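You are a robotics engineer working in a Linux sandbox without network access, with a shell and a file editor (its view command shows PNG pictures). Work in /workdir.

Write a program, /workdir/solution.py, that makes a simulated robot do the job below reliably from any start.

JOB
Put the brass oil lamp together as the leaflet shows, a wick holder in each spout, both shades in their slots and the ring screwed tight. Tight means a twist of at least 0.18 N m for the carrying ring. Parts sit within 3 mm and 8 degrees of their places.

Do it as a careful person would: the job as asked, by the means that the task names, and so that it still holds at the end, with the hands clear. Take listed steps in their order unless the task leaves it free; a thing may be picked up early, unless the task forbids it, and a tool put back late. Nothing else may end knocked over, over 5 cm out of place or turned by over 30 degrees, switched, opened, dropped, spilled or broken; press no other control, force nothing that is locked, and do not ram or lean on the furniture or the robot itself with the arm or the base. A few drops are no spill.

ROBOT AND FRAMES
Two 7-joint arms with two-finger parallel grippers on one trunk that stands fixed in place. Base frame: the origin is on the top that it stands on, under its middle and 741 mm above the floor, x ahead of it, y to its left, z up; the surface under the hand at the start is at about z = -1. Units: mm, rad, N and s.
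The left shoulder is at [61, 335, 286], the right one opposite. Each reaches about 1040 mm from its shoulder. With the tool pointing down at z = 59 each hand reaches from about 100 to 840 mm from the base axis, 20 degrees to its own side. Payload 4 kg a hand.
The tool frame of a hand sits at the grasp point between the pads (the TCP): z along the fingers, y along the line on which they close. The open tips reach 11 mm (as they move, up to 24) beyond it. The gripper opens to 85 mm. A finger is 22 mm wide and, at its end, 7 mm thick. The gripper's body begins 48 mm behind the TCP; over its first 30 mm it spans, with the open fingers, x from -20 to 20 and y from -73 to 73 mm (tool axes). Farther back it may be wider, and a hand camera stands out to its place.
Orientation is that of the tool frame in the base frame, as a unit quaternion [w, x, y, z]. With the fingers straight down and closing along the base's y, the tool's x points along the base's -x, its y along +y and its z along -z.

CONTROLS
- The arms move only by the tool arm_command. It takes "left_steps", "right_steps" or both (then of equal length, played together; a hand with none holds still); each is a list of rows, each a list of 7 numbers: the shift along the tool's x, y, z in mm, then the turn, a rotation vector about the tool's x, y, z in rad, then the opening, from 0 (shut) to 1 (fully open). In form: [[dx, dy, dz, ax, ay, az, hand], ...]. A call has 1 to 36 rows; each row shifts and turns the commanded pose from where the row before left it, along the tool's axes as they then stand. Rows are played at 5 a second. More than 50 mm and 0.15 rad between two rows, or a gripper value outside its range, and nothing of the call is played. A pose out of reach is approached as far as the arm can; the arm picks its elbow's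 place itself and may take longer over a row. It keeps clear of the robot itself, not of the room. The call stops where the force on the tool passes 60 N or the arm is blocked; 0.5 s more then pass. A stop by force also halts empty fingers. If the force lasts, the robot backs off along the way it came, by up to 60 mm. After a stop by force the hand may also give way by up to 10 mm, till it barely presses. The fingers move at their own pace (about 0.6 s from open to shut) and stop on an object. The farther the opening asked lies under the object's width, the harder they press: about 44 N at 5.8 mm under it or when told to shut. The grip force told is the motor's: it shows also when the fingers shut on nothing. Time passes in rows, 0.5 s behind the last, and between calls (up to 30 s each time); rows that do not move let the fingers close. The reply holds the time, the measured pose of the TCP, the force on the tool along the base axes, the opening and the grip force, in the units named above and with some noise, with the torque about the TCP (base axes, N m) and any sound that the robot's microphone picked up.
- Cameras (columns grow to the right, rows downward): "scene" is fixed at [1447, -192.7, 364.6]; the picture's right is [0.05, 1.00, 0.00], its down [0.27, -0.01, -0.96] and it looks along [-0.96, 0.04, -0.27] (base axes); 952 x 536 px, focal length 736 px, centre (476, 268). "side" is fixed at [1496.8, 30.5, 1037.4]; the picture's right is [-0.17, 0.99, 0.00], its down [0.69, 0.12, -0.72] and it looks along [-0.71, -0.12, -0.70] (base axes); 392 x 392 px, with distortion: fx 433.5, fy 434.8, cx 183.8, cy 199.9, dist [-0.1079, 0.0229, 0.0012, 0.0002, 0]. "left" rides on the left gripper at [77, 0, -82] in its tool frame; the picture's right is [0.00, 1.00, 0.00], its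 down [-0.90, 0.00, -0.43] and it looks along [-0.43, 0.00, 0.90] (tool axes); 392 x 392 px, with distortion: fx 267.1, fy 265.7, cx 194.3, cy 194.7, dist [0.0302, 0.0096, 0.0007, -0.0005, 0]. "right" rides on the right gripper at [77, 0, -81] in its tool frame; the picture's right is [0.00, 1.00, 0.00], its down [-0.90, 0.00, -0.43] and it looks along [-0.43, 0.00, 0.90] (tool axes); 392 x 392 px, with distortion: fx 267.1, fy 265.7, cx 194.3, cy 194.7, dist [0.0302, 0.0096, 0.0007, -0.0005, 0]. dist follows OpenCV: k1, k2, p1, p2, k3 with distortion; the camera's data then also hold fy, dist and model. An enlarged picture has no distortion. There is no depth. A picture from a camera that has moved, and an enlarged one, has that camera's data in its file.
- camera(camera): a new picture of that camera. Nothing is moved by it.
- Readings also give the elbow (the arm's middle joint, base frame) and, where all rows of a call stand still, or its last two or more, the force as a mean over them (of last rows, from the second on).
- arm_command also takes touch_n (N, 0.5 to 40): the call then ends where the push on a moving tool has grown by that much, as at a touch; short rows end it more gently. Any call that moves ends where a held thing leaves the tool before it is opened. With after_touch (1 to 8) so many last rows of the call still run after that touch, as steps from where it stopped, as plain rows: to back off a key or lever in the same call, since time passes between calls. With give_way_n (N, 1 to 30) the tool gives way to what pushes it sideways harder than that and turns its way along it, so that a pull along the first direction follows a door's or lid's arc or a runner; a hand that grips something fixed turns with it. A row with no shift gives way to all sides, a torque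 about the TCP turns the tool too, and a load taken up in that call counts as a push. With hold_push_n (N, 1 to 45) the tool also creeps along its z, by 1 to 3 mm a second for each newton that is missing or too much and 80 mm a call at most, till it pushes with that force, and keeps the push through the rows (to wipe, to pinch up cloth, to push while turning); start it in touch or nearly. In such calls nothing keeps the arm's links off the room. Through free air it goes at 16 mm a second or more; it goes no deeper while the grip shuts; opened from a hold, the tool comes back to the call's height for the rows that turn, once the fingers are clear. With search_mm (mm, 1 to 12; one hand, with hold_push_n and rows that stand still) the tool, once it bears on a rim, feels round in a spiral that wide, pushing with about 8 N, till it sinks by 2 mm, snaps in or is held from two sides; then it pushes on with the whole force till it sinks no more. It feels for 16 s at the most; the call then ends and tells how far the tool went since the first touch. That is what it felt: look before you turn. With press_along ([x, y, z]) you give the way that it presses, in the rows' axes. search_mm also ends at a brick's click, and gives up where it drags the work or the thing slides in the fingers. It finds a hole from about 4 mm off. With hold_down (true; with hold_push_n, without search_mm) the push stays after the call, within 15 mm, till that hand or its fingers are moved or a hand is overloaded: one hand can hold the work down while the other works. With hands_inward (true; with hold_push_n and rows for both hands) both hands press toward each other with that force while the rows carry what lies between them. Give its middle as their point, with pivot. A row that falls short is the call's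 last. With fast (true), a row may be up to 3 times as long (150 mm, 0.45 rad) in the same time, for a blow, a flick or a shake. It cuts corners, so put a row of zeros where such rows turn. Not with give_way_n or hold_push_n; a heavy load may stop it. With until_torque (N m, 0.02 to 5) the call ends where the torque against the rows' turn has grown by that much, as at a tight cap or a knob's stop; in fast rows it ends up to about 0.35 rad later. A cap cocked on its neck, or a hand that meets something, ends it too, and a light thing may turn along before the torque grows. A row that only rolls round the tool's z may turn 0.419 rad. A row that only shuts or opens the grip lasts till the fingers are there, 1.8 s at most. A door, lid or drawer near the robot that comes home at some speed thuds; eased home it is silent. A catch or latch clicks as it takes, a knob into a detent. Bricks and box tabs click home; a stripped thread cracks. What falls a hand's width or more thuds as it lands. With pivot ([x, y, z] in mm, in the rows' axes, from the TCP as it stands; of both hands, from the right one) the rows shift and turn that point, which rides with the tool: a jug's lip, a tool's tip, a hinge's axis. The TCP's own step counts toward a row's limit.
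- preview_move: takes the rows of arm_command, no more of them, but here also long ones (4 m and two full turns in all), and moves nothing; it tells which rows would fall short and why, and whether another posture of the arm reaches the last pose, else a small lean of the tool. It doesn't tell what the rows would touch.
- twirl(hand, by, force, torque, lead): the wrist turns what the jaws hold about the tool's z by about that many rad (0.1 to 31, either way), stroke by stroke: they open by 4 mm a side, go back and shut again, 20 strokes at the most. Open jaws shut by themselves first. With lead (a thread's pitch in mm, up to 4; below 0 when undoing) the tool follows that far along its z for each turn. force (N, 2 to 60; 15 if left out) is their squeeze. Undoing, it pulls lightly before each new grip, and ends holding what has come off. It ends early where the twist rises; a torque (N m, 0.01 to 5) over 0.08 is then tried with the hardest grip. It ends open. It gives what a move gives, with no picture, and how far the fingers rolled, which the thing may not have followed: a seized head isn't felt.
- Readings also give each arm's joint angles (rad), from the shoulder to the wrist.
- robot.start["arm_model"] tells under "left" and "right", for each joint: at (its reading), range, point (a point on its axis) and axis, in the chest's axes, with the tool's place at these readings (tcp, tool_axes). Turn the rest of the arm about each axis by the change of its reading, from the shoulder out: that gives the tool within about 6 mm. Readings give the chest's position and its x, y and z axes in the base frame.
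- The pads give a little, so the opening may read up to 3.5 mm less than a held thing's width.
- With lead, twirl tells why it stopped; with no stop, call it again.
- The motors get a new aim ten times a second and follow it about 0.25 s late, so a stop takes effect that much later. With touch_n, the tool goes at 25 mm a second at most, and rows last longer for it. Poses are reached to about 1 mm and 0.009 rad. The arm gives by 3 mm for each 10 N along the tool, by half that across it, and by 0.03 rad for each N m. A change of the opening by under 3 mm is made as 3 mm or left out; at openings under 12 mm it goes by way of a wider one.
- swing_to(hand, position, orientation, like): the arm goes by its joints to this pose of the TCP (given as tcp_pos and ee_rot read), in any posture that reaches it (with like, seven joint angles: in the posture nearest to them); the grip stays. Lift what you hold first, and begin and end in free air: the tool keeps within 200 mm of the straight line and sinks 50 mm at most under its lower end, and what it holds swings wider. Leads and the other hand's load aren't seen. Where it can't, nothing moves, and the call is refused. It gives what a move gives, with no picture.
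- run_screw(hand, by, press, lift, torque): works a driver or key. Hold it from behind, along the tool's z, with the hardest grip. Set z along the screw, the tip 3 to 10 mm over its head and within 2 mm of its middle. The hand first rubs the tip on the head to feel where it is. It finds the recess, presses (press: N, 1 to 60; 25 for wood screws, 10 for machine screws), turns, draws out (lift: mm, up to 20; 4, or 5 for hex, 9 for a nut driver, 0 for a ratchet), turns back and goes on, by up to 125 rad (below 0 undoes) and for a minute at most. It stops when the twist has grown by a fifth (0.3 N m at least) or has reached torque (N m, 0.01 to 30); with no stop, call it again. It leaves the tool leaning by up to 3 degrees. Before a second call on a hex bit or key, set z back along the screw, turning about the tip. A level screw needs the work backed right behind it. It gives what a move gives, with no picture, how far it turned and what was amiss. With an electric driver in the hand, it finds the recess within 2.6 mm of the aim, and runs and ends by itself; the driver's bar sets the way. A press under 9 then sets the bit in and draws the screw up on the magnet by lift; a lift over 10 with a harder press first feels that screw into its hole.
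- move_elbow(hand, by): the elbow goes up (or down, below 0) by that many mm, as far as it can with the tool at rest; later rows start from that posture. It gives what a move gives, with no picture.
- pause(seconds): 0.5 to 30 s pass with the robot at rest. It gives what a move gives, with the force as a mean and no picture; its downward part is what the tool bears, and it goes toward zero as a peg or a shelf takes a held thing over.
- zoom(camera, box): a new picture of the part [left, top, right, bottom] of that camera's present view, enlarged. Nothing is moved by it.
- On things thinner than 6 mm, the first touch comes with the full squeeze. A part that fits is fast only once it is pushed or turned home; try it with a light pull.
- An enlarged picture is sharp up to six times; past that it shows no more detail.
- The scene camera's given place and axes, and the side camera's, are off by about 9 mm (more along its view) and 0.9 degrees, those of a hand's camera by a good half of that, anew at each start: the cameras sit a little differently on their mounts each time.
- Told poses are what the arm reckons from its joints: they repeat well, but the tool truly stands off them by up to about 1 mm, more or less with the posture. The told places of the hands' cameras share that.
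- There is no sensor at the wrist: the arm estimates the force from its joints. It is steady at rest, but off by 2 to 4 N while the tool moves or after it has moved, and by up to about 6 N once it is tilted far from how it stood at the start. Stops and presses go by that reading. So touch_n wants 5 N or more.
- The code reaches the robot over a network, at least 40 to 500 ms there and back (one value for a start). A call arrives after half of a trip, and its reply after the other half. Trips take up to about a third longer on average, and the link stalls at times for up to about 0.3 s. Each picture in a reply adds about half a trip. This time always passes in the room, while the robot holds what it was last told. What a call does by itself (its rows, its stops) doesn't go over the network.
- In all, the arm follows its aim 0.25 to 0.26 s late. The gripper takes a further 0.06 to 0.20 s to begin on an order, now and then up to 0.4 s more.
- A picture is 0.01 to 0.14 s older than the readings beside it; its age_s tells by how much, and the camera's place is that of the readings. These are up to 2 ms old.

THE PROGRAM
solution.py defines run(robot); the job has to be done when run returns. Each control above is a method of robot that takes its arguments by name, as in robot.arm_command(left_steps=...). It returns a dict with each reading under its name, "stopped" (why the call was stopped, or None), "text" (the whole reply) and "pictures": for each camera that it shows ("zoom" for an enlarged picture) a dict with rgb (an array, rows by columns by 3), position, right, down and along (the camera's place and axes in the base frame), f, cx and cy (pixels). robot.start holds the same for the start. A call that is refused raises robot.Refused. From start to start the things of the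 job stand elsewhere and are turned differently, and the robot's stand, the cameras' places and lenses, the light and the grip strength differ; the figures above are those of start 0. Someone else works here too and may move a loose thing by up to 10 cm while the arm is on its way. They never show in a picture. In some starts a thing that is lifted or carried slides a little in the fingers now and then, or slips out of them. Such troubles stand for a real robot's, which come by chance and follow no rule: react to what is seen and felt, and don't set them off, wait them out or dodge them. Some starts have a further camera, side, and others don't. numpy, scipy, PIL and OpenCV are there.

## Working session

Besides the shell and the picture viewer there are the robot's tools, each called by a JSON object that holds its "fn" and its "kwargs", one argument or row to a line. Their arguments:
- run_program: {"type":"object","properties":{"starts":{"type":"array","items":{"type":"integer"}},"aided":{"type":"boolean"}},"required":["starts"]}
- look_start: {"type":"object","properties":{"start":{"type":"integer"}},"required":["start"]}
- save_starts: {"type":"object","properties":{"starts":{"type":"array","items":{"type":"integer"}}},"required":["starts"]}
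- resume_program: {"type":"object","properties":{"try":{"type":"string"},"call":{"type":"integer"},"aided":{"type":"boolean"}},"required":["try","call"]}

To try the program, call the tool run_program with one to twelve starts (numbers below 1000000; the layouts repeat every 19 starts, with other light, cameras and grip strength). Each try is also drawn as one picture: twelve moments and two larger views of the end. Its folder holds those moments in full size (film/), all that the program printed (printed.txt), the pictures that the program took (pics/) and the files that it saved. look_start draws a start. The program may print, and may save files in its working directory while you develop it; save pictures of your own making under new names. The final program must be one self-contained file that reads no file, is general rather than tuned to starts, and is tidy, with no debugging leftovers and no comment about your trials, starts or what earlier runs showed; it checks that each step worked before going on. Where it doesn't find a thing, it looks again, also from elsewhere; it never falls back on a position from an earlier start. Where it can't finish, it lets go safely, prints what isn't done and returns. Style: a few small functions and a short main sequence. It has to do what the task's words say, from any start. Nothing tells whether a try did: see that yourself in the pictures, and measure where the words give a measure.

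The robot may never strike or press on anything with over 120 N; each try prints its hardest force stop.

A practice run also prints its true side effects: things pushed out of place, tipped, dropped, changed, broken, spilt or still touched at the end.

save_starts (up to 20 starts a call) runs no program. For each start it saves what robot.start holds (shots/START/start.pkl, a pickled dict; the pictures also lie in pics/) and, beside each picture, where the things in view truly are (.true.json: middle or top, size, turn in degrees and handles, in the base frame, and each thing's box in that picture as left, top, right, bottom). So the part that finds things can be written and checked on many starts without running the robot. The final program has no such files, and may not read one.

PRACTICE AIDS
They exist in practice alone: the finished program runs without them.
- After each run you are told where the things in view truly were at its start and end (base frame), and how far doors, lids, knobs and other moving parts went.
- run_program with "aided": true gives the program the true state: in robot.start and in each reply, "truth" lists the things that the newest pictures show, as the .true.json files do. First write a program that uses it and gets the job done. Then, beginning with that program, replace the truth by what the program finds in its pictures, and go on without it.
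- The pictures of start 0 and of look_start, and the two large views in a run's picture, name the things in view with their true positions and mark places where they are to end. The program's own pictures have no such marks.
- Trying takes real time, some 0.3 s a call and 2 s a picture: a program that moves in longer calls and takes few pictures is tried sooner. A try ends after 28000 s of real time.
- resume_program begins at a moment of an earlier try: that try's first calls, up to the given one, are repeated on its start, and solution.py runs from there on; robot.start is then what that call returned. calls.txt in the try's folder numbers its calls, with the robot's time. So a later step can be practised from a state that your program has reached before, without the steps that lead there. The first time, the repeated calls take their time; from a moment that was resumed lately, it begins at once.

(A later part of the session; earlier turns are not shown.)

```bash
cd /workdir && ls && wc -l src/*.py && grep -n "def feel_table" -A45 src/5_job.py
```

```text
at.py
cl.py
clean_log.py
col.py
ctx.sh
det.py
dev.py
ed.py
el.py
ev.sh
gain.py
geo.py
hm.py
ih.py
ih2.py
ih3.py
inject.py
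last.py
lg.sh
lib0.py
lv.py
mk.sh
mkinj.py
mkshade.py
mock.py
mont.py
off.py
ov1.py
ov2.py
pc.py
pics
pl.py
plan.py
probe.py
refine.py
runs
sb.py
seg.sh
sh1.py
sh2.py
sh3.py
sh4.py
sh5.py
shots
solution.py
src
start0
sv.py
t_prev.py
t_ring.py
t_survey.py
tk.py
tr.py
versions
vw.py
  303 src/1_shapes.py
  362 src/2_vision.py
  219 src/3_hand.py
  377 src/4_bench.py
  552 src/5_job.py
 1813 total
79:def feel_table(bench, hands):
80-    """Measures the table's height by a light touch on a free spot."""
81-    spots = free_spots(bench, hands, Part(BALL, bench.foot.pose))
82-    for (other, hand), spot in itertools.product((hands, hands[::-1]), spots):
83-        above = shifted(attitude(0, 0), spot + (bench.table + tip_depth(0) + 10) * UP)
84-        with contextlib.suppress(Setback):
85-            park(bench, other)
86-            hand.set_opening(0)
87-            travel(bench, hand, above)
88-            hand.go(shifted(above, -20 * UP), stride=1, touch_n=7)
89-            error = hand.at[2, 3] - tip_depth(0) - bench.table
90-            hand.move(shifted(above, 60 * UP))
91-            if abs(error) < 7:
92-                bench.table += error
93-                bench.loose = [part.set_on(bench.table) for part in bench.loose]
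94-                bench.move_lamp(pose(error * UP))
95-                return
96-
97-
98-def viewpoints(bench, hand, place):
99-    """Takes the open hand to one spot after another around a place, and yields at each."""
100-    for spot in circle(130, SAFE_HEIGHT - 20, 7)[[0, 2, 4, 6, 1, 3, 5]] + place * [1, 1, 0]:
101-        try:
102-            travel(bench, hand, shifted(attitude(hand.bearing_at(pose(spot)), 15), spot))
103-        except Setback:
104-            continue
105-        hand.set_opening(FULL_OPENING)
106-        yield
107-
108-
109-def look_down(bench, hand):
110-    """Looks at the table around the hand; from more than one side if a part is not to be seen."""
111-    place = hand.at[:3, 3]
112-    rise(bench, hand)
113-    hand.set_opening(FULL_OPENING)
114-    for _ in itertools.chain([None], itertools.islice(viewpoints(bench, hand, place), 3)):
115-        bench.look_around(hand)
116-        if bench.knows_all():
117-            break
118-
119-
120-def examine(bench, hands, kind, place):
121-    """Looks at a place from several sides to find how a part lies there, which one picture may not tell."""
122-    above = shifted(attitude(0, 0), place + 300 * UP)
123-    hand, other = sorted(hands, key=lambda hand: hand.strain(above) + hand.is_parked())
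124-    believed = [part for part in bench.loose if norm(part.middle - place) < 20]
```

```bash
cd /workdir && cat src/1_shapes.py src/2_vision.py
```

```text
"""Assembles the brass oil lamp in the leaflet's order.

Lengths are in mm, angles in degrees, poses are 4 x 4 matrices in the base frame.
"""
import collections
import contextlib
import itertools
import operator
from dataclasses import dataclass, replace
from functools import cached_property
from types import SimpleNamespace

import cv2
import numpy as np
from scipy import ndimage
from scipy.spatial import ConvexHull, cKDTree
from scipy.spatial.transform import Rotation

UP = np.array([0.0, 0.0, 1.0])
RANDOM = np.random.default_rng(0)
inv = np.linalg.inv
norm = np.linalg.norm
first = operator.itemgetter(0)


class Setback(Exception):
    """A step did not work and has to be tried anew."""


# ---------------------------------------------------------------- poses

def pose(place=(0, 0, 0), turn=np.eye(3)):
    """One pose, or a stack of them."""
    place = np.asarray(place, float)
    T = np.zeros(np.broadcast_shapes(place.shape[:-1], turn.shape[:-2]) + (4, 4))
    T[..., :3, :3], T[..., :3, 3], T[..., 3, 3] = turn, place, 1
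    return T


def turned(axes, angles):
    return pose(turn=Rotation.from_euler(axes, angles, degrees=True).as_matrix())


def shifted(T, by):
    return pose(by) @ T


def apply(T, points):
    return np.asarray(points, float) @ T[:3, :3].T + T[:3, 3]


def wrapped(angle):
    return (angle + 180) % 360 - 180


def angle_between(A, B):
    return np.degrees(Rotation.from_matrix(A[:3, :3].T @ B[:3, :3]).magnitude())


def yaw_of(T):
    return np.degrees(np.arctan2(T[1, 0], T[0, 0]))


def lean_of(T):
    return np.degrees(np.arccos(np.clip(T[2, 2], -1, 1)))


# ---------------------------------------------------------------- shapes

def circle(radius, z, corners=40):
    a = np.arange(corners) * 2 * np.pi / corners
    return np.stack([radius * np.cos(a), radius * np.sin(a), np.full(corners, z)], 1)


def lathe(*profile):
    """Points of a turned piece, from (radius, height) pairs."""
    return np.vstack([circle(radius, z) for radius, z in profile])


def oblong(length, width, z):
    return np.array([[-1, -1, 0], [1, -1, 0], [1, 1, 0], [-1, 1, 0]]) * [length / 2, width / 2, 0] + z * UP


def box(xs, ys, zs):
    return np.array(list(itertools.product(xs, ys, zs)), float)


def plate(thickness, *half_outline):
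    return np.vstack([box((-x, x), (-thickness / 2, thickness / 2), [z]) for x, z in half_outline])


def hoop(radius, wire, height, links=18):
    """A ring of round wire in the xz plane, as links whose thinner ends lie inside their neighbours."""
    link = np.vstack([apply(turned("y", 360 * along / links), circle(size * wire, 0, 16) + [radius, 0, 0])
                      for along, size in ((-0.9, 0.5), (-0.5, 1), (0.5, 1), (0.9, 0.5))])
    return [apply(turned("y", 360 * i / links), link) + height * UP for i in range(links)]


class Shape:
    """A solid made of convex pieces; rims are sharp edges, anticlockwise as seen from outside."""

    def __init__(self, pieces, rims=()):
        self.pieces, self.rims = list(pieces), list(rims)
        self.faces = [np.unique(ConvexHull(p).equations.round(6), axis=0) for p in self.pieces]
        self.corners = np.vstack(self.pieces)
        self.bounds = np.r_[np.c_[self.corners.min(0), self.corners.max(0)].ravel(), 0][None]
        self._skins = {}
        self.middle = self.skin(5)[:, 2].mean() * UP
        self.radius = norm(self.corners - self.middle, axis=1).max()

    def skin(self, spacing):
        """Points spread over the surface."""
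        if spacing not in self._skins:
            facets = np.vstack([p[ConvexHull(p).simplices] for p in self.pieces])
            areas = norm(np.cross(facets[:, 1] - facets[:, 0], facets[:, 2] - facets[:, 0]), axis=1)
            facets = np.repeat(facets, np.ceil(3 * areas / spacing ** 2).astype(int), 0)
            points = np.einsum("nk,nkd->nd", RANDOM.dirichlet([1, 1, 1], len(facets)), facets)
            points = np.vstack([self.corners, points])
            self._skins[spacing] = points[np.unique(points // spacing, axis=0, return_index=True)[1]]
        return self._skins[spacing]

    def hides(self, T, points, eye):
        """Which of the points the shape, standing at T, hides from the eye."""
        points, eye = apply(inv(T), points), apply(inv(T), eye)
        rays = (eye - points) / norm(eye - points, axis=1, keepdims=True)
        hidden = np.zeros(len(points), bool)
        for piece, faces in zip(self.pieces, self.faces):
            centre = piece.mean(0)
            near = norm(np.cross(centre - points, rays), axis=1) < norm(piece - centre, axis=1).max() + 1
            slope = rays[near] @ faces[:, :3].T + 1e-12
            reach = -(points[near] @ faces[:, :3].T + faces[:, 3] + 0.03) / slope
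            enter, leave = np.where(slope < 0, reach, 0).max(1), np.where(slope > 0, reach, np.inf).min(1)
            hidden[near] |= np.minimum(leave, norm(eye - points[near], axis=1)) > enter
        return hidden


# ---------------------------------------------------------------- the lamp

@dataclass(eq=False)
class Grip:
    """A way to hold a part: where, how wide, at which tilt best and how deep; with a roll, by its two ends."""
    height: float
    width: float
    tilt: float
    heading: float = 0
    roll: float = 0
    bite: float = 15
    least_bite: float = 3
    tip_gap: float = 0.7
    cost: float = 0


@dataclass(eq=False)
class Kind:
    """A sort of part; it may rest at any of its leans, and looks the same again after `period` degrees."""
    name: str
    shape: Shape
    grips: list
    leans: tuple = (0,)
    period: int = 15
    count: int = 1

    def twins(self, T):
        """The poses that look the same; those of a round part on its side begin with a level one."""
        level = np.degrees(np.arctan2(-T[2, 0], T[2, 1])) if self.period < 90 and lean_of(T) > 20 else 0
        return T @ turned("z", level + np.arange(0, 360, self.period)[:, None])

    def resting(self, lean, table):
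        """The poses in which the part can rest above the origin at this lean."""
        yaws = np.arange(0, 360 if lean % 180 else self.period, 5 if self.shape.radius > 50 else 15)
        return turned("z", yaws[:, None]) @ Part(self, turned("x", lean)).set_on(table).pose


@dataclass(eq=False)
class Part:
    """A part and where it is; `examined` tells that it was seen there from several sides."""
    kind: Kind
    pose: np.ndarray
    examined: bool = False

    @property
    def middle(self):
        return apply(self.pose, self.kind.shape.middle)

    @property
    def solid(self):
        return self.kind.shape, self.pose

    def is_upright(self):
        return lean_of(self.pose) < 20

    def is_on_edge(self):
        return self.kind is BEAM_ON_EDGE or self.kind is SHADE and not self.is_upright() and abs(self.pose[2, 1]) < 0.5

    def moved_to(self, place):
        return Part(self.kind, shifted(self.pose, place - self.middle))

    def plain(self):
        """The same part, told as upright where it looks the same as an upright one."""
        kind = BEAM_ON_EDGE if self.kind is BEAM and abs(self.pose[2, 1]) > 0.7 else self.kind
        if kind is BEAM_ON_EDGE or kind in (BALL, BEAM, SPOOL, COLLAR) and lean_of(self.pose) > 160:
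            return Part(kind, turned("z", yaw_of(self.pose))).moved_to(self.middle)
        return self

    def set_on(self, table):
        """The part at the height at which it rests; an upright shade stands in its rack."""
        ground = table + SHADE_RACK_FLOOR * (self.kind is SHADE and self.is_upright())
        bottom = apply(self.pose, self.kind.shape.corners)[:, 2].min()
        return Part(self.kind, shifted(self.pose, (ground - bottom) * UP))

    def settled(self, table):
        """The same, unless the part lies on top of something."""
        return self.set_on(table) if abs(self.set_on(table).pose - self.pose).max() < 5 else self


@dataclass(eq=False)
class Seat:
    """Where a part belongs on the part that carries it.

    It slides down by `depth` to get there, has nothing to catch on in the last `leeway` of that,
    and is let go `release` above its place (below 0: when it touches).
    """
    kind: Kind
    carrier: Kind
    place: np.ndarray
    depth: float
    leeway: float = 6
    release: float = -2


ROD_TOP, ROD_SHOULDER, BORE, SPOUT_TOP, SHADE_RACK_FLOOR = 210, 192, 6.05, 30, 6
WOOD_HEIGHT, LEAFLET_HEIGHT = 16, 270
SPOUTS = box((-43.8, 43.8), (-43.8, 43.8), [0])
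SLOTS = box((-72, 72), [0], [0])

PIN = lathe((3, ROD_SHOULDER), (3, 208.2), (2, ROD_TOP))
BAR_EDGE = lathe((0.7, 22), (0.7, ROD_SHOULDER - 0.7), (0.5, ROD_SHOULDER - 0.2), (0, ROD_SHOULDER))[::2]
BAR = np.vstack([BAR_EDGE + corner for corner in oblong(8.6, 4.6, 0)])
ROD = Shape([BAR, PIN], [oblong(9.8, 5.8, ROD_SHOULDER - 0.5), circle(2, ROD_TOP)])
FOOT = Kind("foot", Shape(
    [lathe((66.5, 0), (66.5, 4), (55, 9), (40, 15), (22, 20), (20, 22)), BAR, PIN],
    [circle(20, 22)]), [], period=180)
VASE = Kind("vase", Shape(
    [lathe((17, 0), (17, 4), (12, 8)), lathe((10.5, 35), (14, 39), (14, 42)),
     lathe((12, 8), (15.5, 11), (18.3, 15), (19.7, 19), (19.7, 23), (18.2, 27), (15, 31), (10.5, 36))],
    [circle(14, 42), circle(BORE, 42), circle(17, 0)[::-1], circle(BORE, 0)[::-1]]),
    [Grip(21, 39.4, 57)], (0, 82, 108, 180))
BALL = Kind("ball", Shape(
    [lathe((11, 0), (14.5, 3), (16, 6.5), (16.4, 10), (16, 13.5), (14.5, 17), (11, 20))],
    [circle(BORE, 20)]), [Grip(10, 32, 55)])
FONT = Kind("font", Shape(
    [lathe((18, 0), (26, 7), (27.8, 14), (27.8, 21), (27, 28), (24, 36))]
    + [lathe((4, 4), (9.4, 11), (9.4, SPOUT_TOP)) + spout for spout in SPOUTS]
    + [apply(turned("yz", [96, a]), lathe((5, 24), (5, 56))) + 15.5 * UP for a in range(45, 360, 90)],
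    [circle(24, 36), oblong(10.6, 6.6, 36)] + [circle(r, SPOUT_TOP) + spout for spout in SPOUTS for r in (6.4, 9.4)]),
    [Grip(18, 55.5, 35, heading, bite=11) for heading in (0, 90)], period=180)
FONT_HOLE = Shape([box((-5.3, 5.3), (-3.3, 3.3), (35.98, 36))])
COTTON = Shape([lathe((3.1, 26), (3.1, 34), (2, 37))])
SPOUT_RIM = lathe((11, 5), (11, 8), (11, 10.5))
WICK = Kind("wick holder", Shape(
    [lathe((2.6, 0), (3.8, 2), (3.8, 12)), lathe((7.3, 12), (7.3, 23), (5, 26)), *COTTON.pieces],
    [circle(5, 26)]),
    [Grip(20, 14.8, 10, bite=6, least_bite=1), Grip(20, 14.8, 10, bite=3, least_bite=1, tip_gap=3.8, cost=6)]
    + [Grip(18.5, 37, 0, 0, roll, 6, cost=20) for roll in (-90, 90)], (0, 90), count=4)
COVER = Kind("font cover", Shape(
    [lathe((24.4, 0), (24.4, 8), (18.8, 11.5), (11, 14))],
    [circle(BORE, 14), circle(24.4, 8)]), [Grip(7, 48.8, 25)])
BEAM = Kind("shade arm", Shape(
    [box((-90, 90), (-8, 8), (0, 12))],
    [oblong(180, 16, 12), oblong(10.6, 6.6, 12)] + [oblong(15.5, 4.3, 12) + slot for slot in SLOTS]),
    [Grip(15, 16, 25)], period=180)
BEAM_ON_EDGE = Kind(BEAM.name, Shape([box((-90, 90), (-6, 6), (0, 16))], [oblong(180, 12, 16)]),
                    [Grip(16, 12, 0, bite=5)], period=180)
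SPOOL = Kind("spool", Shape(
    [lathe((14, 0), (13.5, 4), (9, 7)), lathe((9, 7), (10, 20), (9, 33)), lathe((9, 33), (13.5, 36), (14, 40))],
    [circle(14, 40), circle(BORE, 40), circle(14, 0)[::-1], circle(BORE, 0)[::-1]]), [Grip(38, 28, 20)], (0, 90))
COLLAR = Kind("collar", Shape(
    [lathe((13.7, 0), (15.7, 2), (15.7, 10), (13.7, 12))],
    [circle(BORE, 12)]), [Grip(9, 31.5, 15)])
RING = Kind("carrying ring", Shape(
    [lathe((10.8, 0), (10.8, 12.8), (7, 17.5))] + hoop(16.1, 3.3, 33.3),
    [circle(10.8, 0)[::-1]]), [Grip(49, 6.6, 0, bite=20), Grip(33, 39, -45, 90, cost=5)], (0, 101), period=180)
LEAF = [(11.7, 11), (20.6, 25), (22.7, 50.5), (14, 62.5), (0, 68.5)]
LEAF_CORNERS = np.array([(20.6, 0, 25), (22.7, 0, 50.5), (0, 0, 68.5), (-14, 0, 62.5)])
SHADE = Kind("shade", Shape(
    [plate(3, (7, 0), (7, 11)), plate(3, *LEAF)],
    [np.array([[x, -1.5, z], [x, 1.5, z], [u, 1.5, w], [u, -1.5, w]]) * [side, side, 1]
     for (x, z), (u, w) in zip(LEAF[1:3], LEAF[2:]) for side in (-1, 1)]),
    [Grip(50, 3, 0, bite=18, least_bite=10), Grip(48, 45.5, 75, 90, least_bite=1, tip_gap=-1.3, cost=5)]
    + [Grip(34.2, 68.5, 0, 0, roll, 3, least_bite=1, tip_gap=-1.3, cost=8) for roll in (-90, 90)],
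    (0, 90, 10), period=180, count=2)


def on_rod(kind, height):
    return Seat(kind, FOOT, height * UP, ROD_TOP - height, np.clip(ROD_SHOULDER - height - 3, 3, 12))


KINDS = [VASE, BALL, FONT, WICK, COVER, BEAM, SPOOL, COLLAR, RING, SHADE]
STEPS = [on_rod(VASE, 22), on_rod(BALL, 64), on_rod(FONT, 84),
         *[Seat(WICK, FONT, spout + 18 * UP, 12, release=3.5) for spout in SPOUTS],
         on_rod(COVER, 120), on_rod(BEAM, 134), on_rod(SPOOL, 146), on_rod(COLLAR, 186),
         Seat(RING, FOOT, 198 * UP, 12, 8),
         *[Seat(SHADE, BEAM, slot + UP, 11, release=-4) for slot in SLOTS]]


# ---------------------------------------------------------------- pictures

class Picture:
    """An undistorted picture from a camera at `eye`; screens are (shape, pose) pairs that may hide things."""

    def __init__(self, data, eye, screens=()):
        self.rgb = np.asarray(data["rgb"], np.float32)
        self.eye, self.screens = eye, list(screens)
        self.f, self.centre = data["f"], np.array([data["cx"], data["cy"]]) - 0.5
        self.size = np.array(self.rgb.shape[1::-1])
        self.tones = cv2.GaussianBlur(np.sqrt(self.rgb + 4), (0, 0), 0.9)

    def project(self, points):
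        local = apply(inv(self.eye), points)
        return self.centre + self.f * local[..., :2] / np.maximum(local[..., 2:], 5)

    def holds(self, pixels, border=0):
        return ((pixels >= border) & (pixels <= self.size - 1 - border)).all(-1)

    def scale_at(self, point):
        """Pixels to the mm."""
        return self.f / max(apply(inv(self.eye), point)[2], 5)

    def point_at(self, pixel, height):
        ray = self.eye[:3, :3] @ [*(pixel - self.centre) / self.f, 1]
        return self.eye[:3, 3] + ray * (height - self.eye[2, 3]) / min(ray[2], -0.01)

    def part_ahead(self, piece):
        """What lies ahead of the camera of a convex piece."""
        depths = apply(inv(self.eye), piece)[:, 2:] - 5
        ahead = depths[:, 0] > 0
        shares = depths[ahead, None] / (depths[ahead, None] - depths[~ahead])
        cuts = piece[ahead, None] + shares * (piece[~ahead] - piece[ahead, None])
        return np.vstack([piece[ahead], cuts.reshape(-1, 3)])

    def mask(self, solids):
        """The pixels that these (shape, pose) pairs cover."""
        mask = np.zeros(self.rgb.shape[:2], np.uint8)
        for shape, T in solids:
            pieces = [self.part_ahead(apply(T, piece)) for piece in shape.pieces]
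            fill(mask, [self.project(piece) for piece in pieces if len(piece)])
        return mask > 0

    @cached_property
    def colours(self):
        """Masks of the blue table, brass, wood, and all that is pale."""
        red, green, blue = cv2.GaussianBlur(self.rgb, (0, 0), 0.8).transpose(2, 0, 1)
        table = (blue - red > 0.3 * blue + 6) & (blue > green + 4) | (blue > 250) & (red < 215)
< truncated lines 354-382 >
        around = cv2.GaussianBlur(xx + yy, (0, 0), 3)
        return cv2.GaussianBlur(np.dstack([xx - yy, 2 * xy]) / (around + 0.03)[..., None], (0, 0), blur)


def fill(canvas, clouds):
    for cloud in clouds:
        cv2.fillConvexPoly(canvas, cv2.convexHull(np.round(cloud * 16).astype(np.int32)), 1, shift=4)


def sample(image, pixels):
    pixels = pixels.astype(np.float32)
    return cv2.remap(image, pixels[..., 0], pixels[..., 1], cv2.INTER_LINEAR, borderMode=cv2.BORDER_REPLICATE)


def trace(picture, loop, spacing):
    """Points along a closed line in space, with the line's normals in the picture."""
    loop = np.vstack([loop, loop[:1]])
    steps = np.diff(picture.project(loop), axis=0)
    lengths = norm(steps, axis=1) + 1e-9
    ends = np.cumsum(lengths)
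    at = np.arange(spacing / 2, ends[-1], spacing)
    i = np.searchsorted(ends, at)
    points = loop[i + 1] - (loop[i + 1] - loop[i]) * ((ends[i] - at) / lengths[i])[:, None]
    return points, steps[i, ::-1] * [1, -1] / lengths[i, None]


def outline(picture, shape, T, screens, spacing=5):
    """The points of the shape's edges that the picture can show past the screens, with their normals."""
    eye, loops = picture.eye[:3, 3], []
    for piece in shape.pieces:
        piece = apply(T, piece)
        loops.append(piece[cv2.convexHull(picture.project(piece).astype(np.float32), returnPoints=False)[:, 0]])
    for rim in shape.rims:
        rim = apply(T, rim)
        if np.cross(rim[1] - rim[0], rim[2] - rim[1]) @ (eye - rim[0]) > 0:
            loops.append(rim)
    points, normals = map(np.vstack, zip(*[trace(picture, loop, spacing) for loop in loops]))
    seen = picture.holds(picture.project(points), 4)
    for solid, at in [(shape, T)] + screens:
        seen[seen] = ~solid.hides(at, points[seen], eye)
    return points[seen], normals[seen]


def edge_offsets(picture, pixels, normals, reach):
    """How far along each normal the best edge lies, and how clear it is (0 to 1)."""
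    along = np.arange(-reach - 1, reach + 1.1, 0.5)
    tones = sample(picture.tones, pixels[:, None] + along[:, None] * normals[:, None])
    slope, along = norm(tones[:, 2:] - tones[:, :-2], axis=2), along[2:-2]
    before, here, after = slope[:, :-2], slope[:, 1:-1], slope[:, 2:]
    peaks = here * ((here >= before) & (here > after))
    best = np.arange(len(pixels)), np.argmax(peaks * np.exp(-(along / reach) ** 2), 1)
    bend = np.minimum(before[best] - 2 * here[best] + after[best], -1e-6)
    offsets = along[best[1]] + np.clip(0.25 * (before[best] - after[best]) / bend, -0.5, 0.5)
    return offsets, np.clip((peaks[best] - 0.08) / 0.2, 0, 1)


class Fit:
    """Lays a shape's edges onto those in the pictures, starting from a guess.

    `spread` tells how far the guess may be off along and about `axes`.
    The result is `pose`, and `quality`: the share of the edges that were found there.
    """

    def __init__(self, shape, guess, pictures, spread, axes=np.eye(3)):
        self.shape, self.guess, self.pictures = shape, guess, pictures
        self.frame, self.spread = pose(apply(guess, shape.middle), axes), np.array(spread, float)
        self.change, self.quality = np.zeros(6), 0.0
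        for width in (1.0, 0.3, 0.1):
            self.search(width)
        for reach in (4, 3, 2.5, 2.5, 2.5):
            self.snap(reach)
        self.pose = self.motion(self.change) @ guess

    def motion(self, change):
        shift, turn = np.split(change * self.spread, 2)
        return self.frame @ pose(shift, Rotation.from_rotvec(turn, degrees=True).as_matrix()) @ inv(self.frame)

    def edges(self):
        """For each picture: edge pixels, their normals, how they move with the pose, and how rare each normal is."""
        now = self.motion(self.change)
        nudges = [self.motion(self.change + step) @ inv(now) for step in np.eye(6) * 0.01]
        for picture in self.pictures:
            points, normals = outline(picture, self.shape, now @ self.guess, picture.screens)
            if len(points) >= 10:
                pixels = picture.project(points)
                flow = np.stack([picture.project(apply(nudge, points)) - pixels for nudge in nudges], 2) / 0.01
                rarity = 1 / (0.05 + ((normals @ (normals.T @ normals)) * normals).sum(1) / len(normals))
                yield picture, pixels, normals, flow, rarity / rarity.mean()

    def search(self, width):
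        trials = RANDOM.normal(size=(1200, 6)) * width * np.linspace(0, 1, 1200)[:, None] ** 0.3
        scores = np.zeros(len(trials))
        for picture, pixels, normals, flow, rarity in self.edges():
            some = slice(None, None, 1 + len(pixels) // 250)
            (nx, ny), flow = normals[some].T, flow[some]
            field = picture.edge_field(np.clip(0.12 * width * np.sqrt((flow ** 2).sum((1, 2)).mean()), 0.8, 7))
            moved = pixels[some] + (trials @ flow.reshape(-1, 6).T).reshape(len(trials), -1, 2)
            scores += (sample(field, moved) * np.stack([nx * nx - ny * ny, 2 * nx * ny], 1)).sum(2) @ rarity[some]
        self.change += trials[np.argmax(scores * (1 - 0.006 * ((self.change + trials) ** 2).sum(1)))]

    def snap(self, reach):
        system, pull, found = np.eye(6), -self.change, [[0.0]]
        for picture, pixels, normals, flow, rarity in self.edges():
            offsets, clear = edge_offsets(picture, pixels, normals, reach)
            rows = np.einsum("nk,nkd->nd", normals, flow)
            weights = 0.3 * rarity * clear / (1 + (3 * offsets / reach) ** 2)
            system, pull = system + rows.T * weights @ rows, pull + rows.T @ (weights * offsets)
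            found.append(rarity * clear * (abs(offsets) < 1.6))
        self.change += np.linalg.solve(system, pull)
        self.quality = np.concatenate(found).mean()


def best_of(fits):
    return max(fits, key=lambda fit: fit.quality)


def grown(mask, by):
    return cv2.distanceTransform((~mask).astype(np.uint8), cv2.DIST_L2, 5) <= by


def opened(mask, by):
    return grown(~grown(~mask, by), by)


def patches(mask, least):
    """The connected patches of a mask that have at least so many pixels, the largest first."""
    labels, _ = ndimage.label(mask)
    sizes = np.bincount(labels.ravel())
    return [labels == label for label in np.argsort(-sizes) if label and sizes[label] >= least]


def large(mask, least):
    return np.any([np.zeros_like(mask), *patches(mask, least)], axis=0)


def stencil(mask, scale):
    """Weights that sum votes of 1 on the mask and of -1 around it to 1."""
    band = grown(mask, max(3 * scale, 1.5)) & ~mask
    return (mask / max(mask.sum(), 1) - band / max(band.sum(), 1)).astype(np.float32) / 2


COARSE = 0.8  # pixels to the mm at which outlines are searched for


class Scene:
    """A picture of the table. `votes` is 1 where a part may be, -1 where none is and 0 where it cannot tell."""

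    def __init__(self, picture, table):
        self.picture, self.table = picture, table
        self.scale = picture.scale_at(picture.point_at(picture.size / 2, table))
        self.hidden = grown(np.pad(picture.mask(picture.screens)[1:-1, 1:-1], 1, constant_values=True), 2)
        bulk = large(opened(picture.colours.pale, 1), 800 * self.scale ** 2)
        ground = large(picture.colours.table | grown(bulk, 1), 130 * self.scale ** 2)
        self.votes = np.where(self.hidden, 0, np.where(opened(~ground, 1), 1, -1)).astype(np.float32)

    def covered_by(self, parts):
        return grown(self.picture.mask([part.solid for part in parts]), 1.5 + 3 * self.scale)

    def lacks(self, part):
        """Whether the bare table shows at the part's place."""
        mask = opened(self.picture.mask([part.solid]), 2)
        bare = self.picture.colours.table & ~self.hidden
        return (self.covered_by([part]) & ~bare).sum() < 0.3 * mask.sum()

    def suspects(self):
        """The patches that have a part's size and lie on the table or on wood."""
        colours = self.picture.colours
        for patch in patches(self.votes > 0, 70 * self.scale ** 2):
            area, around = patch.sum() / self.scale ** 2, grown(patch, 2 + 3 * self.scale) & (self.votes < 0)
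            stout = area < 3000 and opened(patch, 5 * self.scale).any()
            if area < 60000 and (stout or colours.brass[patch].sum() > 25 * self.scale ** 2):
                if (colours.table | colours.wood)[around].sum() > 0.5 * around.sum():
                    yield patch

    def is_cut(self, part):
        return (self.covered_by([part]) & self.hidden).any()

    def place_of(self, patch, height):
        return self.picture.point_at(np.argwhere(patch).mean(0)[::-1], height)

    def coarse_votes(self):
        shrink = COARSE / self.scale
        return np.pad(cv2.resize(self.votes, None, fx=shrink, fy=shrink, interpolation=cv2.INTER_AREA), (100, 102))

    def likeness(self, part, votes, low, high):
        """How well the part's outline suits the coarse votes, with its middle slid to each pixel from low to high."""
        centred = [self.picture.project(apply(part.pose, piece)) - self.picture.project(part.middle)
                   for piece in part.kind.shape.pieces]
        clouds = [np.clip(cloud * COARSE / self.scale, -90, 90) for cloud in centred]
        half = abs(np.vstack(clouds)).max(0).astype(int) + 5
        mask = np.zeros(2 * half[::-1] + 1, np.uint8)
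        fill(mask, [cloud + half for cloud in clouds])
        (left, top), (right, bottom) = low - half + 100, high + half + 101
        return cv2.matchTemplate(votes[top:bottom, left:right], stencil(mask > 0, COARSE), cv2.TM_CCORR)

    def moved_to(self, part, pixel):
        """The part at its height, with its middle at a coarse pixel."""
        return part.moved_to(self.picture.point_at((pixel + 0.5) * self.scale / COARSE - 0.5, part.middle[2]))

    def slide(self, part, votes, pixels):
        """Slides a resting part over the coarse pixels of a patch; gives the best score and the part there."""
        scores = self.likeness(self.moved_to(part, pixels.mean(0)), votes, pixels.min(0), pixels.max(0))
        _, score, _, best = cv2.minMaxLoc(scores)
        return score, self.moved_to(part, pixels.min(0) + best)

    def rate(self, kind, fit):
        """How well a fitted part matches the picture, from 0 to 1."""
        weights = stencil(self.picture.mask([(kind.shape, fit.pose)]), self.scale)
        agreement = (weights * self.votes).sum() / max(abs(weights * self.votes).sum(), 0.75)
        return 0.6 * agreement + 0.4 * fit.quality

    def match(self, kind, guess):
        """Fits a resting part to the picture; gives how well it matches, and the part."""
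        if lean_of(guess) > 20:
            axes, spread = np.eye(3), (1, 1, 5)
        else:
            axes, spread = guess[:3, :3], (3, 1, 4) if kind is SHADE else (0.01, 0.01, 5 * (kind.period > 90))
        fit = Fit(kind.shape, guess, [self.picture], (2.5, 2.5, 0.3, *spread), axes)
        part = Part(kind, fit.pose)
        return self.picture.has_colour_of(part) * self.rate(kind, fit) - 0.02 * (lean_of(guess) > 5), part

    def judge(self, part):
        """The best match of a part near its pose, or in one that looks much the same."""
        kind, guesses = part.kind, [part.pose]
        if kind is WICK and not part.is_upright():
            guesses = [self.picture.right_way_round(part.pose)]
        elif kind is SHADE and part.is_upright():
            plumb = pose(part.middle) @ turned("z", yaw_of(part.pose))
            guesses = [plumb @ turned("x", lean) @ pose(-kind.shape.middle) for lean in (0, 0, 0, -11, -11, 11, 11)]
        match, part = max((self.match(kind, guess) for guess in guesses), key=first)
        if kind is FONT:
            part.pose = max(part.pose, part.pose @ turned("z", 90),
                            key=lambda T: Fit(FONT_HOLE, T, [self.picture], [0.2] * 6).quality)
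        return match, part

    def identify(self, patch, kinds):
        """The part that best explains a patch or a good share of it, if any does."""
        votes = self.coarse_votes()
        pixels = (np.argwhere(patch)[::1 + patch.sum() // 300, ::-1] * COARSE / self.scale).astype(int)
        span = norm(np.ptp(pixels, axis=0)) / COARSE
        tried = [max((self.slide(Part(kind, T), votes, pixels) for T in kind.resting(lean, self.table)), key=first)
                 for kind in kinds if span > 0.7 * kind.shape.radius for lean in kind.leans]
        judged = [self.judge(part) for score, part in tried if score > max(0.4, max(tried, key=first)[0] - 0.25)]
        found = [(match + 0.3 * self.picture.mask([part.solid])[patch].mean(), part) for match, part in judged
                 if match > 0.66 and (part.kind.shape.radius > 50 or not self.is_cut(part))]
        return max(found, key=first, default=(0, None))[1]

    def strangers(self, known):
        """The patches that the known parts do not account for."""
        covered = self.covered_by(known)
        return [patch for patch in self.suspects() if opened(patch & ~covered, 1).sum() > 70 * self.scale ** 2]

    def parts_in(self, patch, kinds):
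        """The parts that make up a patch, taken off one at a time."""
        part = self.identify(patch, kinds)
        if part:
            yield part
            covered = self.covered_by([part]) & patch
            self.votes[covered] = 0
            for rest in patches(opened(patch & ~covered, 1), 70 * self.scale ** 2) if covered.any() else []:
                yield from self.parts_in(rest, kinds)


def locate(kind, scenes, place, hunches):
    """Finds a part that may lie any way near a place, in scenes from several sides; gives the match and the part."""
    points = place * [1, 1, 0] + np.mgrid[-40:40:1.5, -40:40:1.5, 1:55:3].reshape(3, -1).T + scenes[0].table * UP
    views, tried = [], []
    for scene in scenes:
        pixels = np.clip(scene.picture.project(points) + 0.5, 0, scene.picture.size - 1) * COARSE // scene.scale
        low, high = pixels.min(0).astype(int), pixels.max(0).astype(int)
        views.append((scene, (scene.coarse_votes(), low, high), tuple((pixels - low).astype(int).T[::-1])))
    for turn in Rotation.random(15 * kind.period + 300, RANDOM).as_matrix():
        part = Part(kind, pose(turn=turn)).moved_to(place)
        scores = sum(scene.likeness(part, *window)[index] for scene, window, index in views)
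        tried.append((scores.max(), part.moved_to(points[scores.argmax()])))
    pictures = [scene.picture for scene in scenes]
    guesses = hunches * 3 + [part.pose for _, part in sorted(tried, key=first)[-20:]]
    for _ in range(2):
        fits = [Fit(kind.shape, guess, pictures, (1.5, 1.5, 3, 7, 7, 5)) for guess in guesses]
        match, fit = max(((np.mean([scene.rate(kind, fit) for scene in scenes]), fit) for fit in fits), key=first)
        guesses = [pictures[0].right_way_round(fit.pose) if kind is WICK else fit.pose] * 4
    part = Part(kind, fit.pose)
    return match * any(picture.has_colour_of(part) for picture in pictures), part
```

```bash
cd /workdir && cat src/3_hand.py
```

```text
# ---------------------------------------------------------------- hands

FULL_OPENING, SAFE_HEIGHT, ELBOW_HEIGHT = 85, 380, 520
SHOULDER, UPPER_ARM, FOREARM, WRIST = np.array([60.0, 330.0, 286.0]), 421, 314, 310


def attitude(heading, tilt):
    """Fingers down and camera toward the heading, then tilted so that the fingers point that way."""
    return turned("ZYX", [heading, -tilt, 180])


def angles_of(T):
    """The heading and the tilt of a tool."""
    return np.degrees([np.arctan2(T[0, 1], -T[1, 1]), np.arctan2(T[2, 0], -T[2, 2])])


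def tip_depth(opening):
    return np.sqrt(57.15 ** 2 - (opening / 2 - 5.1) ** 2) - 32.5


def hand_boxes(opening):
    """The hand as boxes mirrored in y: ranges of x, y and z in the tool frame, and the rounding."""
    y, tip = opening / 2, tip_depth(opening)
    return np.array([[-11, 11, y, y + 6.5, tip - 38, tip, 2],  # pad
                     [-7.5, 7.5, y + 6, y + 13, tip - 45, tip - 6, 2],  # finger
                     [-19.5, 19.5, y + 3, y + 20, tip - 75, tip - 38, 5],  # inner knuckle
                     [-13, 13, y + 10, y + 32, -90, tip - 50, 6],  # outer knuckle
                     [-20, 20, -45, 45, -100, -48, 5],  # palm
                     [-34, 34, -45, 45, -110, -76, 8],  # heel of the palm
                     [-10, 10, 30, 62 + y / 6, -101, tip - 72, 6],  # link
                     [-56, -32, -17, 17, -116, -77, 2],  # plug
                     [66, 99, -22, 22, -111, -77, 10],  # camera
                     [-38, 38, -45, 45, -240, -96, 15],  # body
                     [0, 75, -46, 46, -165, -110, 10],  # camera mount
                     [-65, 65, -65, 65, -370, -200, 55]])  # wrist


def mirrored(boxes):
    return Shape([box(b[:2], side * b[2:4], b[4:6]) for b in boxes for side in (-1, 1)])


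def fingers(opening):
    return mirrored(hand_boxes(opening)[:5])


PAD_STRIPES = mirrored(np.array([[10.98, 11, 42.55, 44.1, -26, 8.3], [10.98, 11, 44.1, 49.15, -26, 8.3]]))
TRUNK = Shape([lathe((54, -5), (51, 55)), box((-100, 53), (-27, 27), (55, 118)),
               np.vstack([circle(20, 100) - [20, 0, 0], circle(20, 700) - [120, 0, 0]])]
              + [piece + SHOULDER * [1, side, 0] for side in (-1, 1)
                 for piece in (lathe((48, 0), (50, 340)), box((-51, 51), (-51, 51), (-5, 8)))])


def rows_through(start, way, opening, stride, swing):
    rows = []
    for here, there in zip([start, *way], way):
        change = inv(here) @ there
        turn = Rotation.from_matrix(change[:3, :3]).as_rotvec()
        count = int(max(norm(change[:3, 3]) / stride, norm(turn) / swing)) + 1
        for i in range(count):
            shift = Rotation.from_rotvec(-turn * i / count).apply(change[:3, 3] / count)
            rows.append(np.r_[shift, turn / count, opening / FULL_OPENING].tolist())
    return rows


class Hand:
    """One arm with its gripper and camera. `load` is the hold on the part that it carries, if any."""

    def __init__(self, robot, side):
        self.robot, self.side, self.reply = robot, side, robot.start
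        self.opening, self.load, self.heard_fall = FULL_OPENING, None, False
        self.outward = 1 if side == "left" else -1
        self.shoulder = SHOULDER * [1, self.outward, 1]
        self.rest = shifted(attitude(30 * self.outward, 0), (380, 560 * self.outward, SAFE_HEIGHT))
        self.lens = robot.start["pictures"][side]
        axes = Rotation.from_matrix(np.array([self.lens[k] for k in ("right", "down", "along")]).T)
        self.mount = inv(self.at) @ pose(self.lens["position"], axes.as_matrix())

    def reading(self, name):
        return np.array(self.reply[f"{self.side}_{name}"])

    @property
    def at(self):
        return pose(self.reading("tcp_pos"), Rotation.from_quat(np.roll(self.reading("ee_rot"), -1)).as_matrix())

    def is_parked(self):
        return norm((self.at - self.rest)[:3, 3]) < 10

    def is_up(self):
        return self.at[2, 3] > SAFE_HEIGHT - 35

    def wrist_at(self, T):
        return T[:3, 3] - WRIST * T[:3, 2]

    def bearing_at(self, T):
        x, y, _ = self.wrist_at(T) - self.shoulder
        return np.degrees(np.arctan2(y, x))

    def twist_at(self, T):
        return wrapped(angles_of(T)[0] - self.bearing_at(T))

    def elbow_at(self, T):
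        """The highest place that the elbow can have with the tool at T."""
        ahead = self.wrist_at(T) - self.shoulder
        along = (UPPER_ARM ** 2 - FOREARM ** 2 + ahead @ ahead) / (2 * norm(ahead))
        ahead /= norm(ahead)
        across = UP - ahead * ahead[2]
        return self.shoulder + along * ahead + np.sqrt(max(UPPER_ARM ** 2 - along ** 2, 0)) * across / norm(across)

    def strain(self, T):
        """How near the arm is to its limits with the tool at T; infinite beyond them."""
        ahead = self.wrist_at(T) - self.shoulder
        bend = np.degrees(np.arccos(np.clip((self.wrist_at(T) - self.elbow_at(T)) @ T[:3, 2] / FOREARM, -1, 1)))
        slack = np.array([UPPER_ARM + FOREARM - 6 - norm(ahead), norm(ahead) - 255, norm(ahead[:2]) - 40,
                          3 * (120 - bend), 3 * (150 - abs(self.bearing_at(T)))])
        return (50 / (slack + 5)).sum() + (self.twist_at(T) / 150) ** 4 if slack.min() > 0 else np.inf

    def play(self, rows, **manner):
        """Plays the rows and tells whether all of them ran."""
        for begin in range(0, len(rows), 36):
            try:
                self.reply = self.robot.arm_command(**{f"{self.side}_steps": rows[begin:begin + 36]}, **manner)
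            except self.robot.Refused:
                return False
            self.heard_fall |= "thud" in self.reply["text"]
            if self.reply["stopped"] or "out of reach" in self.reply["text"]:
                return False
        return True

    def stay(self, count=1, **manner):
        self.play([[0, 0, 0, 0, 0, 0, self.opening / FULL_OPENING]] * count, **manner)

    def roll(self, angle, **manner):
        count = int(abs(angle) / 22) + 1
        row = [0, 0, 0, 0, 0, float(np.radians(angle / count)), self.opening / FULL_OPENING]
        return self.play([row] * count, **manner)

    def set_opening(self, opening):
        self.opening = float(opening)
        self.stay()

    def release(self, play):
        self.set_opening(self.load.width + play)
        self.load = None

    def go(self, *way, stride=40, swing=0.14, **manner):
        return self.play(rows_through(self.at, way, self.opening, stride, swing), **manner)

    def can_go(self, *way):
        rows = rows_through(self.at, way, self.opening, 1000, 1.6)
        try:
            return "every row is in reach" in self.robot.preview_move(**{f"{self.side}_steps": rows})["text"]
        except self.robot.Refused:
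            return False

    def move(self, *way, **manner):
        if not (self.can_go(*way) and self.go(*way, **manner)):
            raise Setback(f"the {self.side} hand did not get through")

    def settle(self, T):
        """Goes to a pose as exactly as the arm can."""
        self.move(T, stride=15, touch_n=9)
        for _ in range(3):
            miss = (T - self.at)[:3, 3] * [1, 1, 0]
            if abs(miss).max() > 0.55:
                self.go(shifted(self.at, 0.8 * miss))

    def swing(self, T):
        """Goes by the joints into a posture with the elbow up, and tells whether there was a way."""
        for _ in range(3):
            with contextlib.suppress(self.robot.Refused):
                self.reply = self.robot.swing_to(
                    hand=self.side, position=T[:3, 3].tolist(),
                    orientation=np.roll(Rotation.from_matrix(T[:3, :3]).as_quat(), 1).tolist(),
                    like=[float(np.radians(-self.outward * self.bearing_at(T))), 0, 0, 1.5, 0, 1, 0])
                return True
        return False

    def raise_elbow(self, height=np.inf):
        """Lifts a sagging elbow; the lower it is, the less it may sag."""
        elbow = self.reading("elbow")[2]
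        sag = min(self.elbow_at(self.at)[2], height) - elbow
        if sag > np.interp(elbow, (380, ELBOW_HEIGHT), (5, 40)):
            with contextlib.suppress(self.robot.Refused):
                self.reply = self.robot.move_elbow(hand=self.side, by=float(min(0.9 * sag, 200)))

    def follow(self, way):
        """Goes a long way in legs and lifts the elbow after each, so that the arm stays above the leaflet."""
        leg = []
        for T in way:
            leg.append(T)
            if T is way[-1] or norm(self.wrist_at(T) - self.wrist_at(self.at)) + 3 * angle_between(T, self.at) > 200:
                self.move(*leg, stride=35 if self.load else 45)
                self.raise_elbow(ELBOW_HEIGHT)
                leg = []

    def picture(self, point=None, radius=0):
        """An undistorted picture of the surroundings of a point, or of all that the camera sees."""
        whole = Picture(self.lens, self.at @ self.mount)
        middle, half = whole.size / 2, whole.size[0] / 2
        if point is not None:
            half = np.clip(radius * whole.scale_at(point), half / 6, half)
            middle = np.clip(whole.project(point), half, whole.size - half)
        frame = np.clip(np.r_[middle - half, middle + half], 0, whole.size[0]).tolist()
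        data = self.robot.zoom(camera=self.side, box=frame)["pictures"]["zoom"]
        return Picture(data, whole.eye, [(fingers(self.reading("grip_width")), self.at), (TRUNK, pose())])

    def calibrate(self):
        """Finds how the camera really sits, from the stripes on the open pads."""
        pictures = [self.picture(apply(self.at, (11, y, -11)), 33) for y in (-46, 46)]
        for picture in pictures:
            picture.eye, picture.screens = self.mount, []
        best = Fit(PAD_STRIPES, pose(), pictures, (4, 4, 4, 0.3, 0.3, 0.3))
        for scatter in (5, 2) * 12:
            guess = pose(best.pose[:3, 3] + scatter * RANDOM.normal(size=3))
            best = best_of([best, Fit(PAD_STRIPES, guess, pictures, (2, 2, 2, 0.3, 0.3, 0.3))])
        self.mount = inv(best.pose) @ self.mount
        return best.quality > 0.85
```

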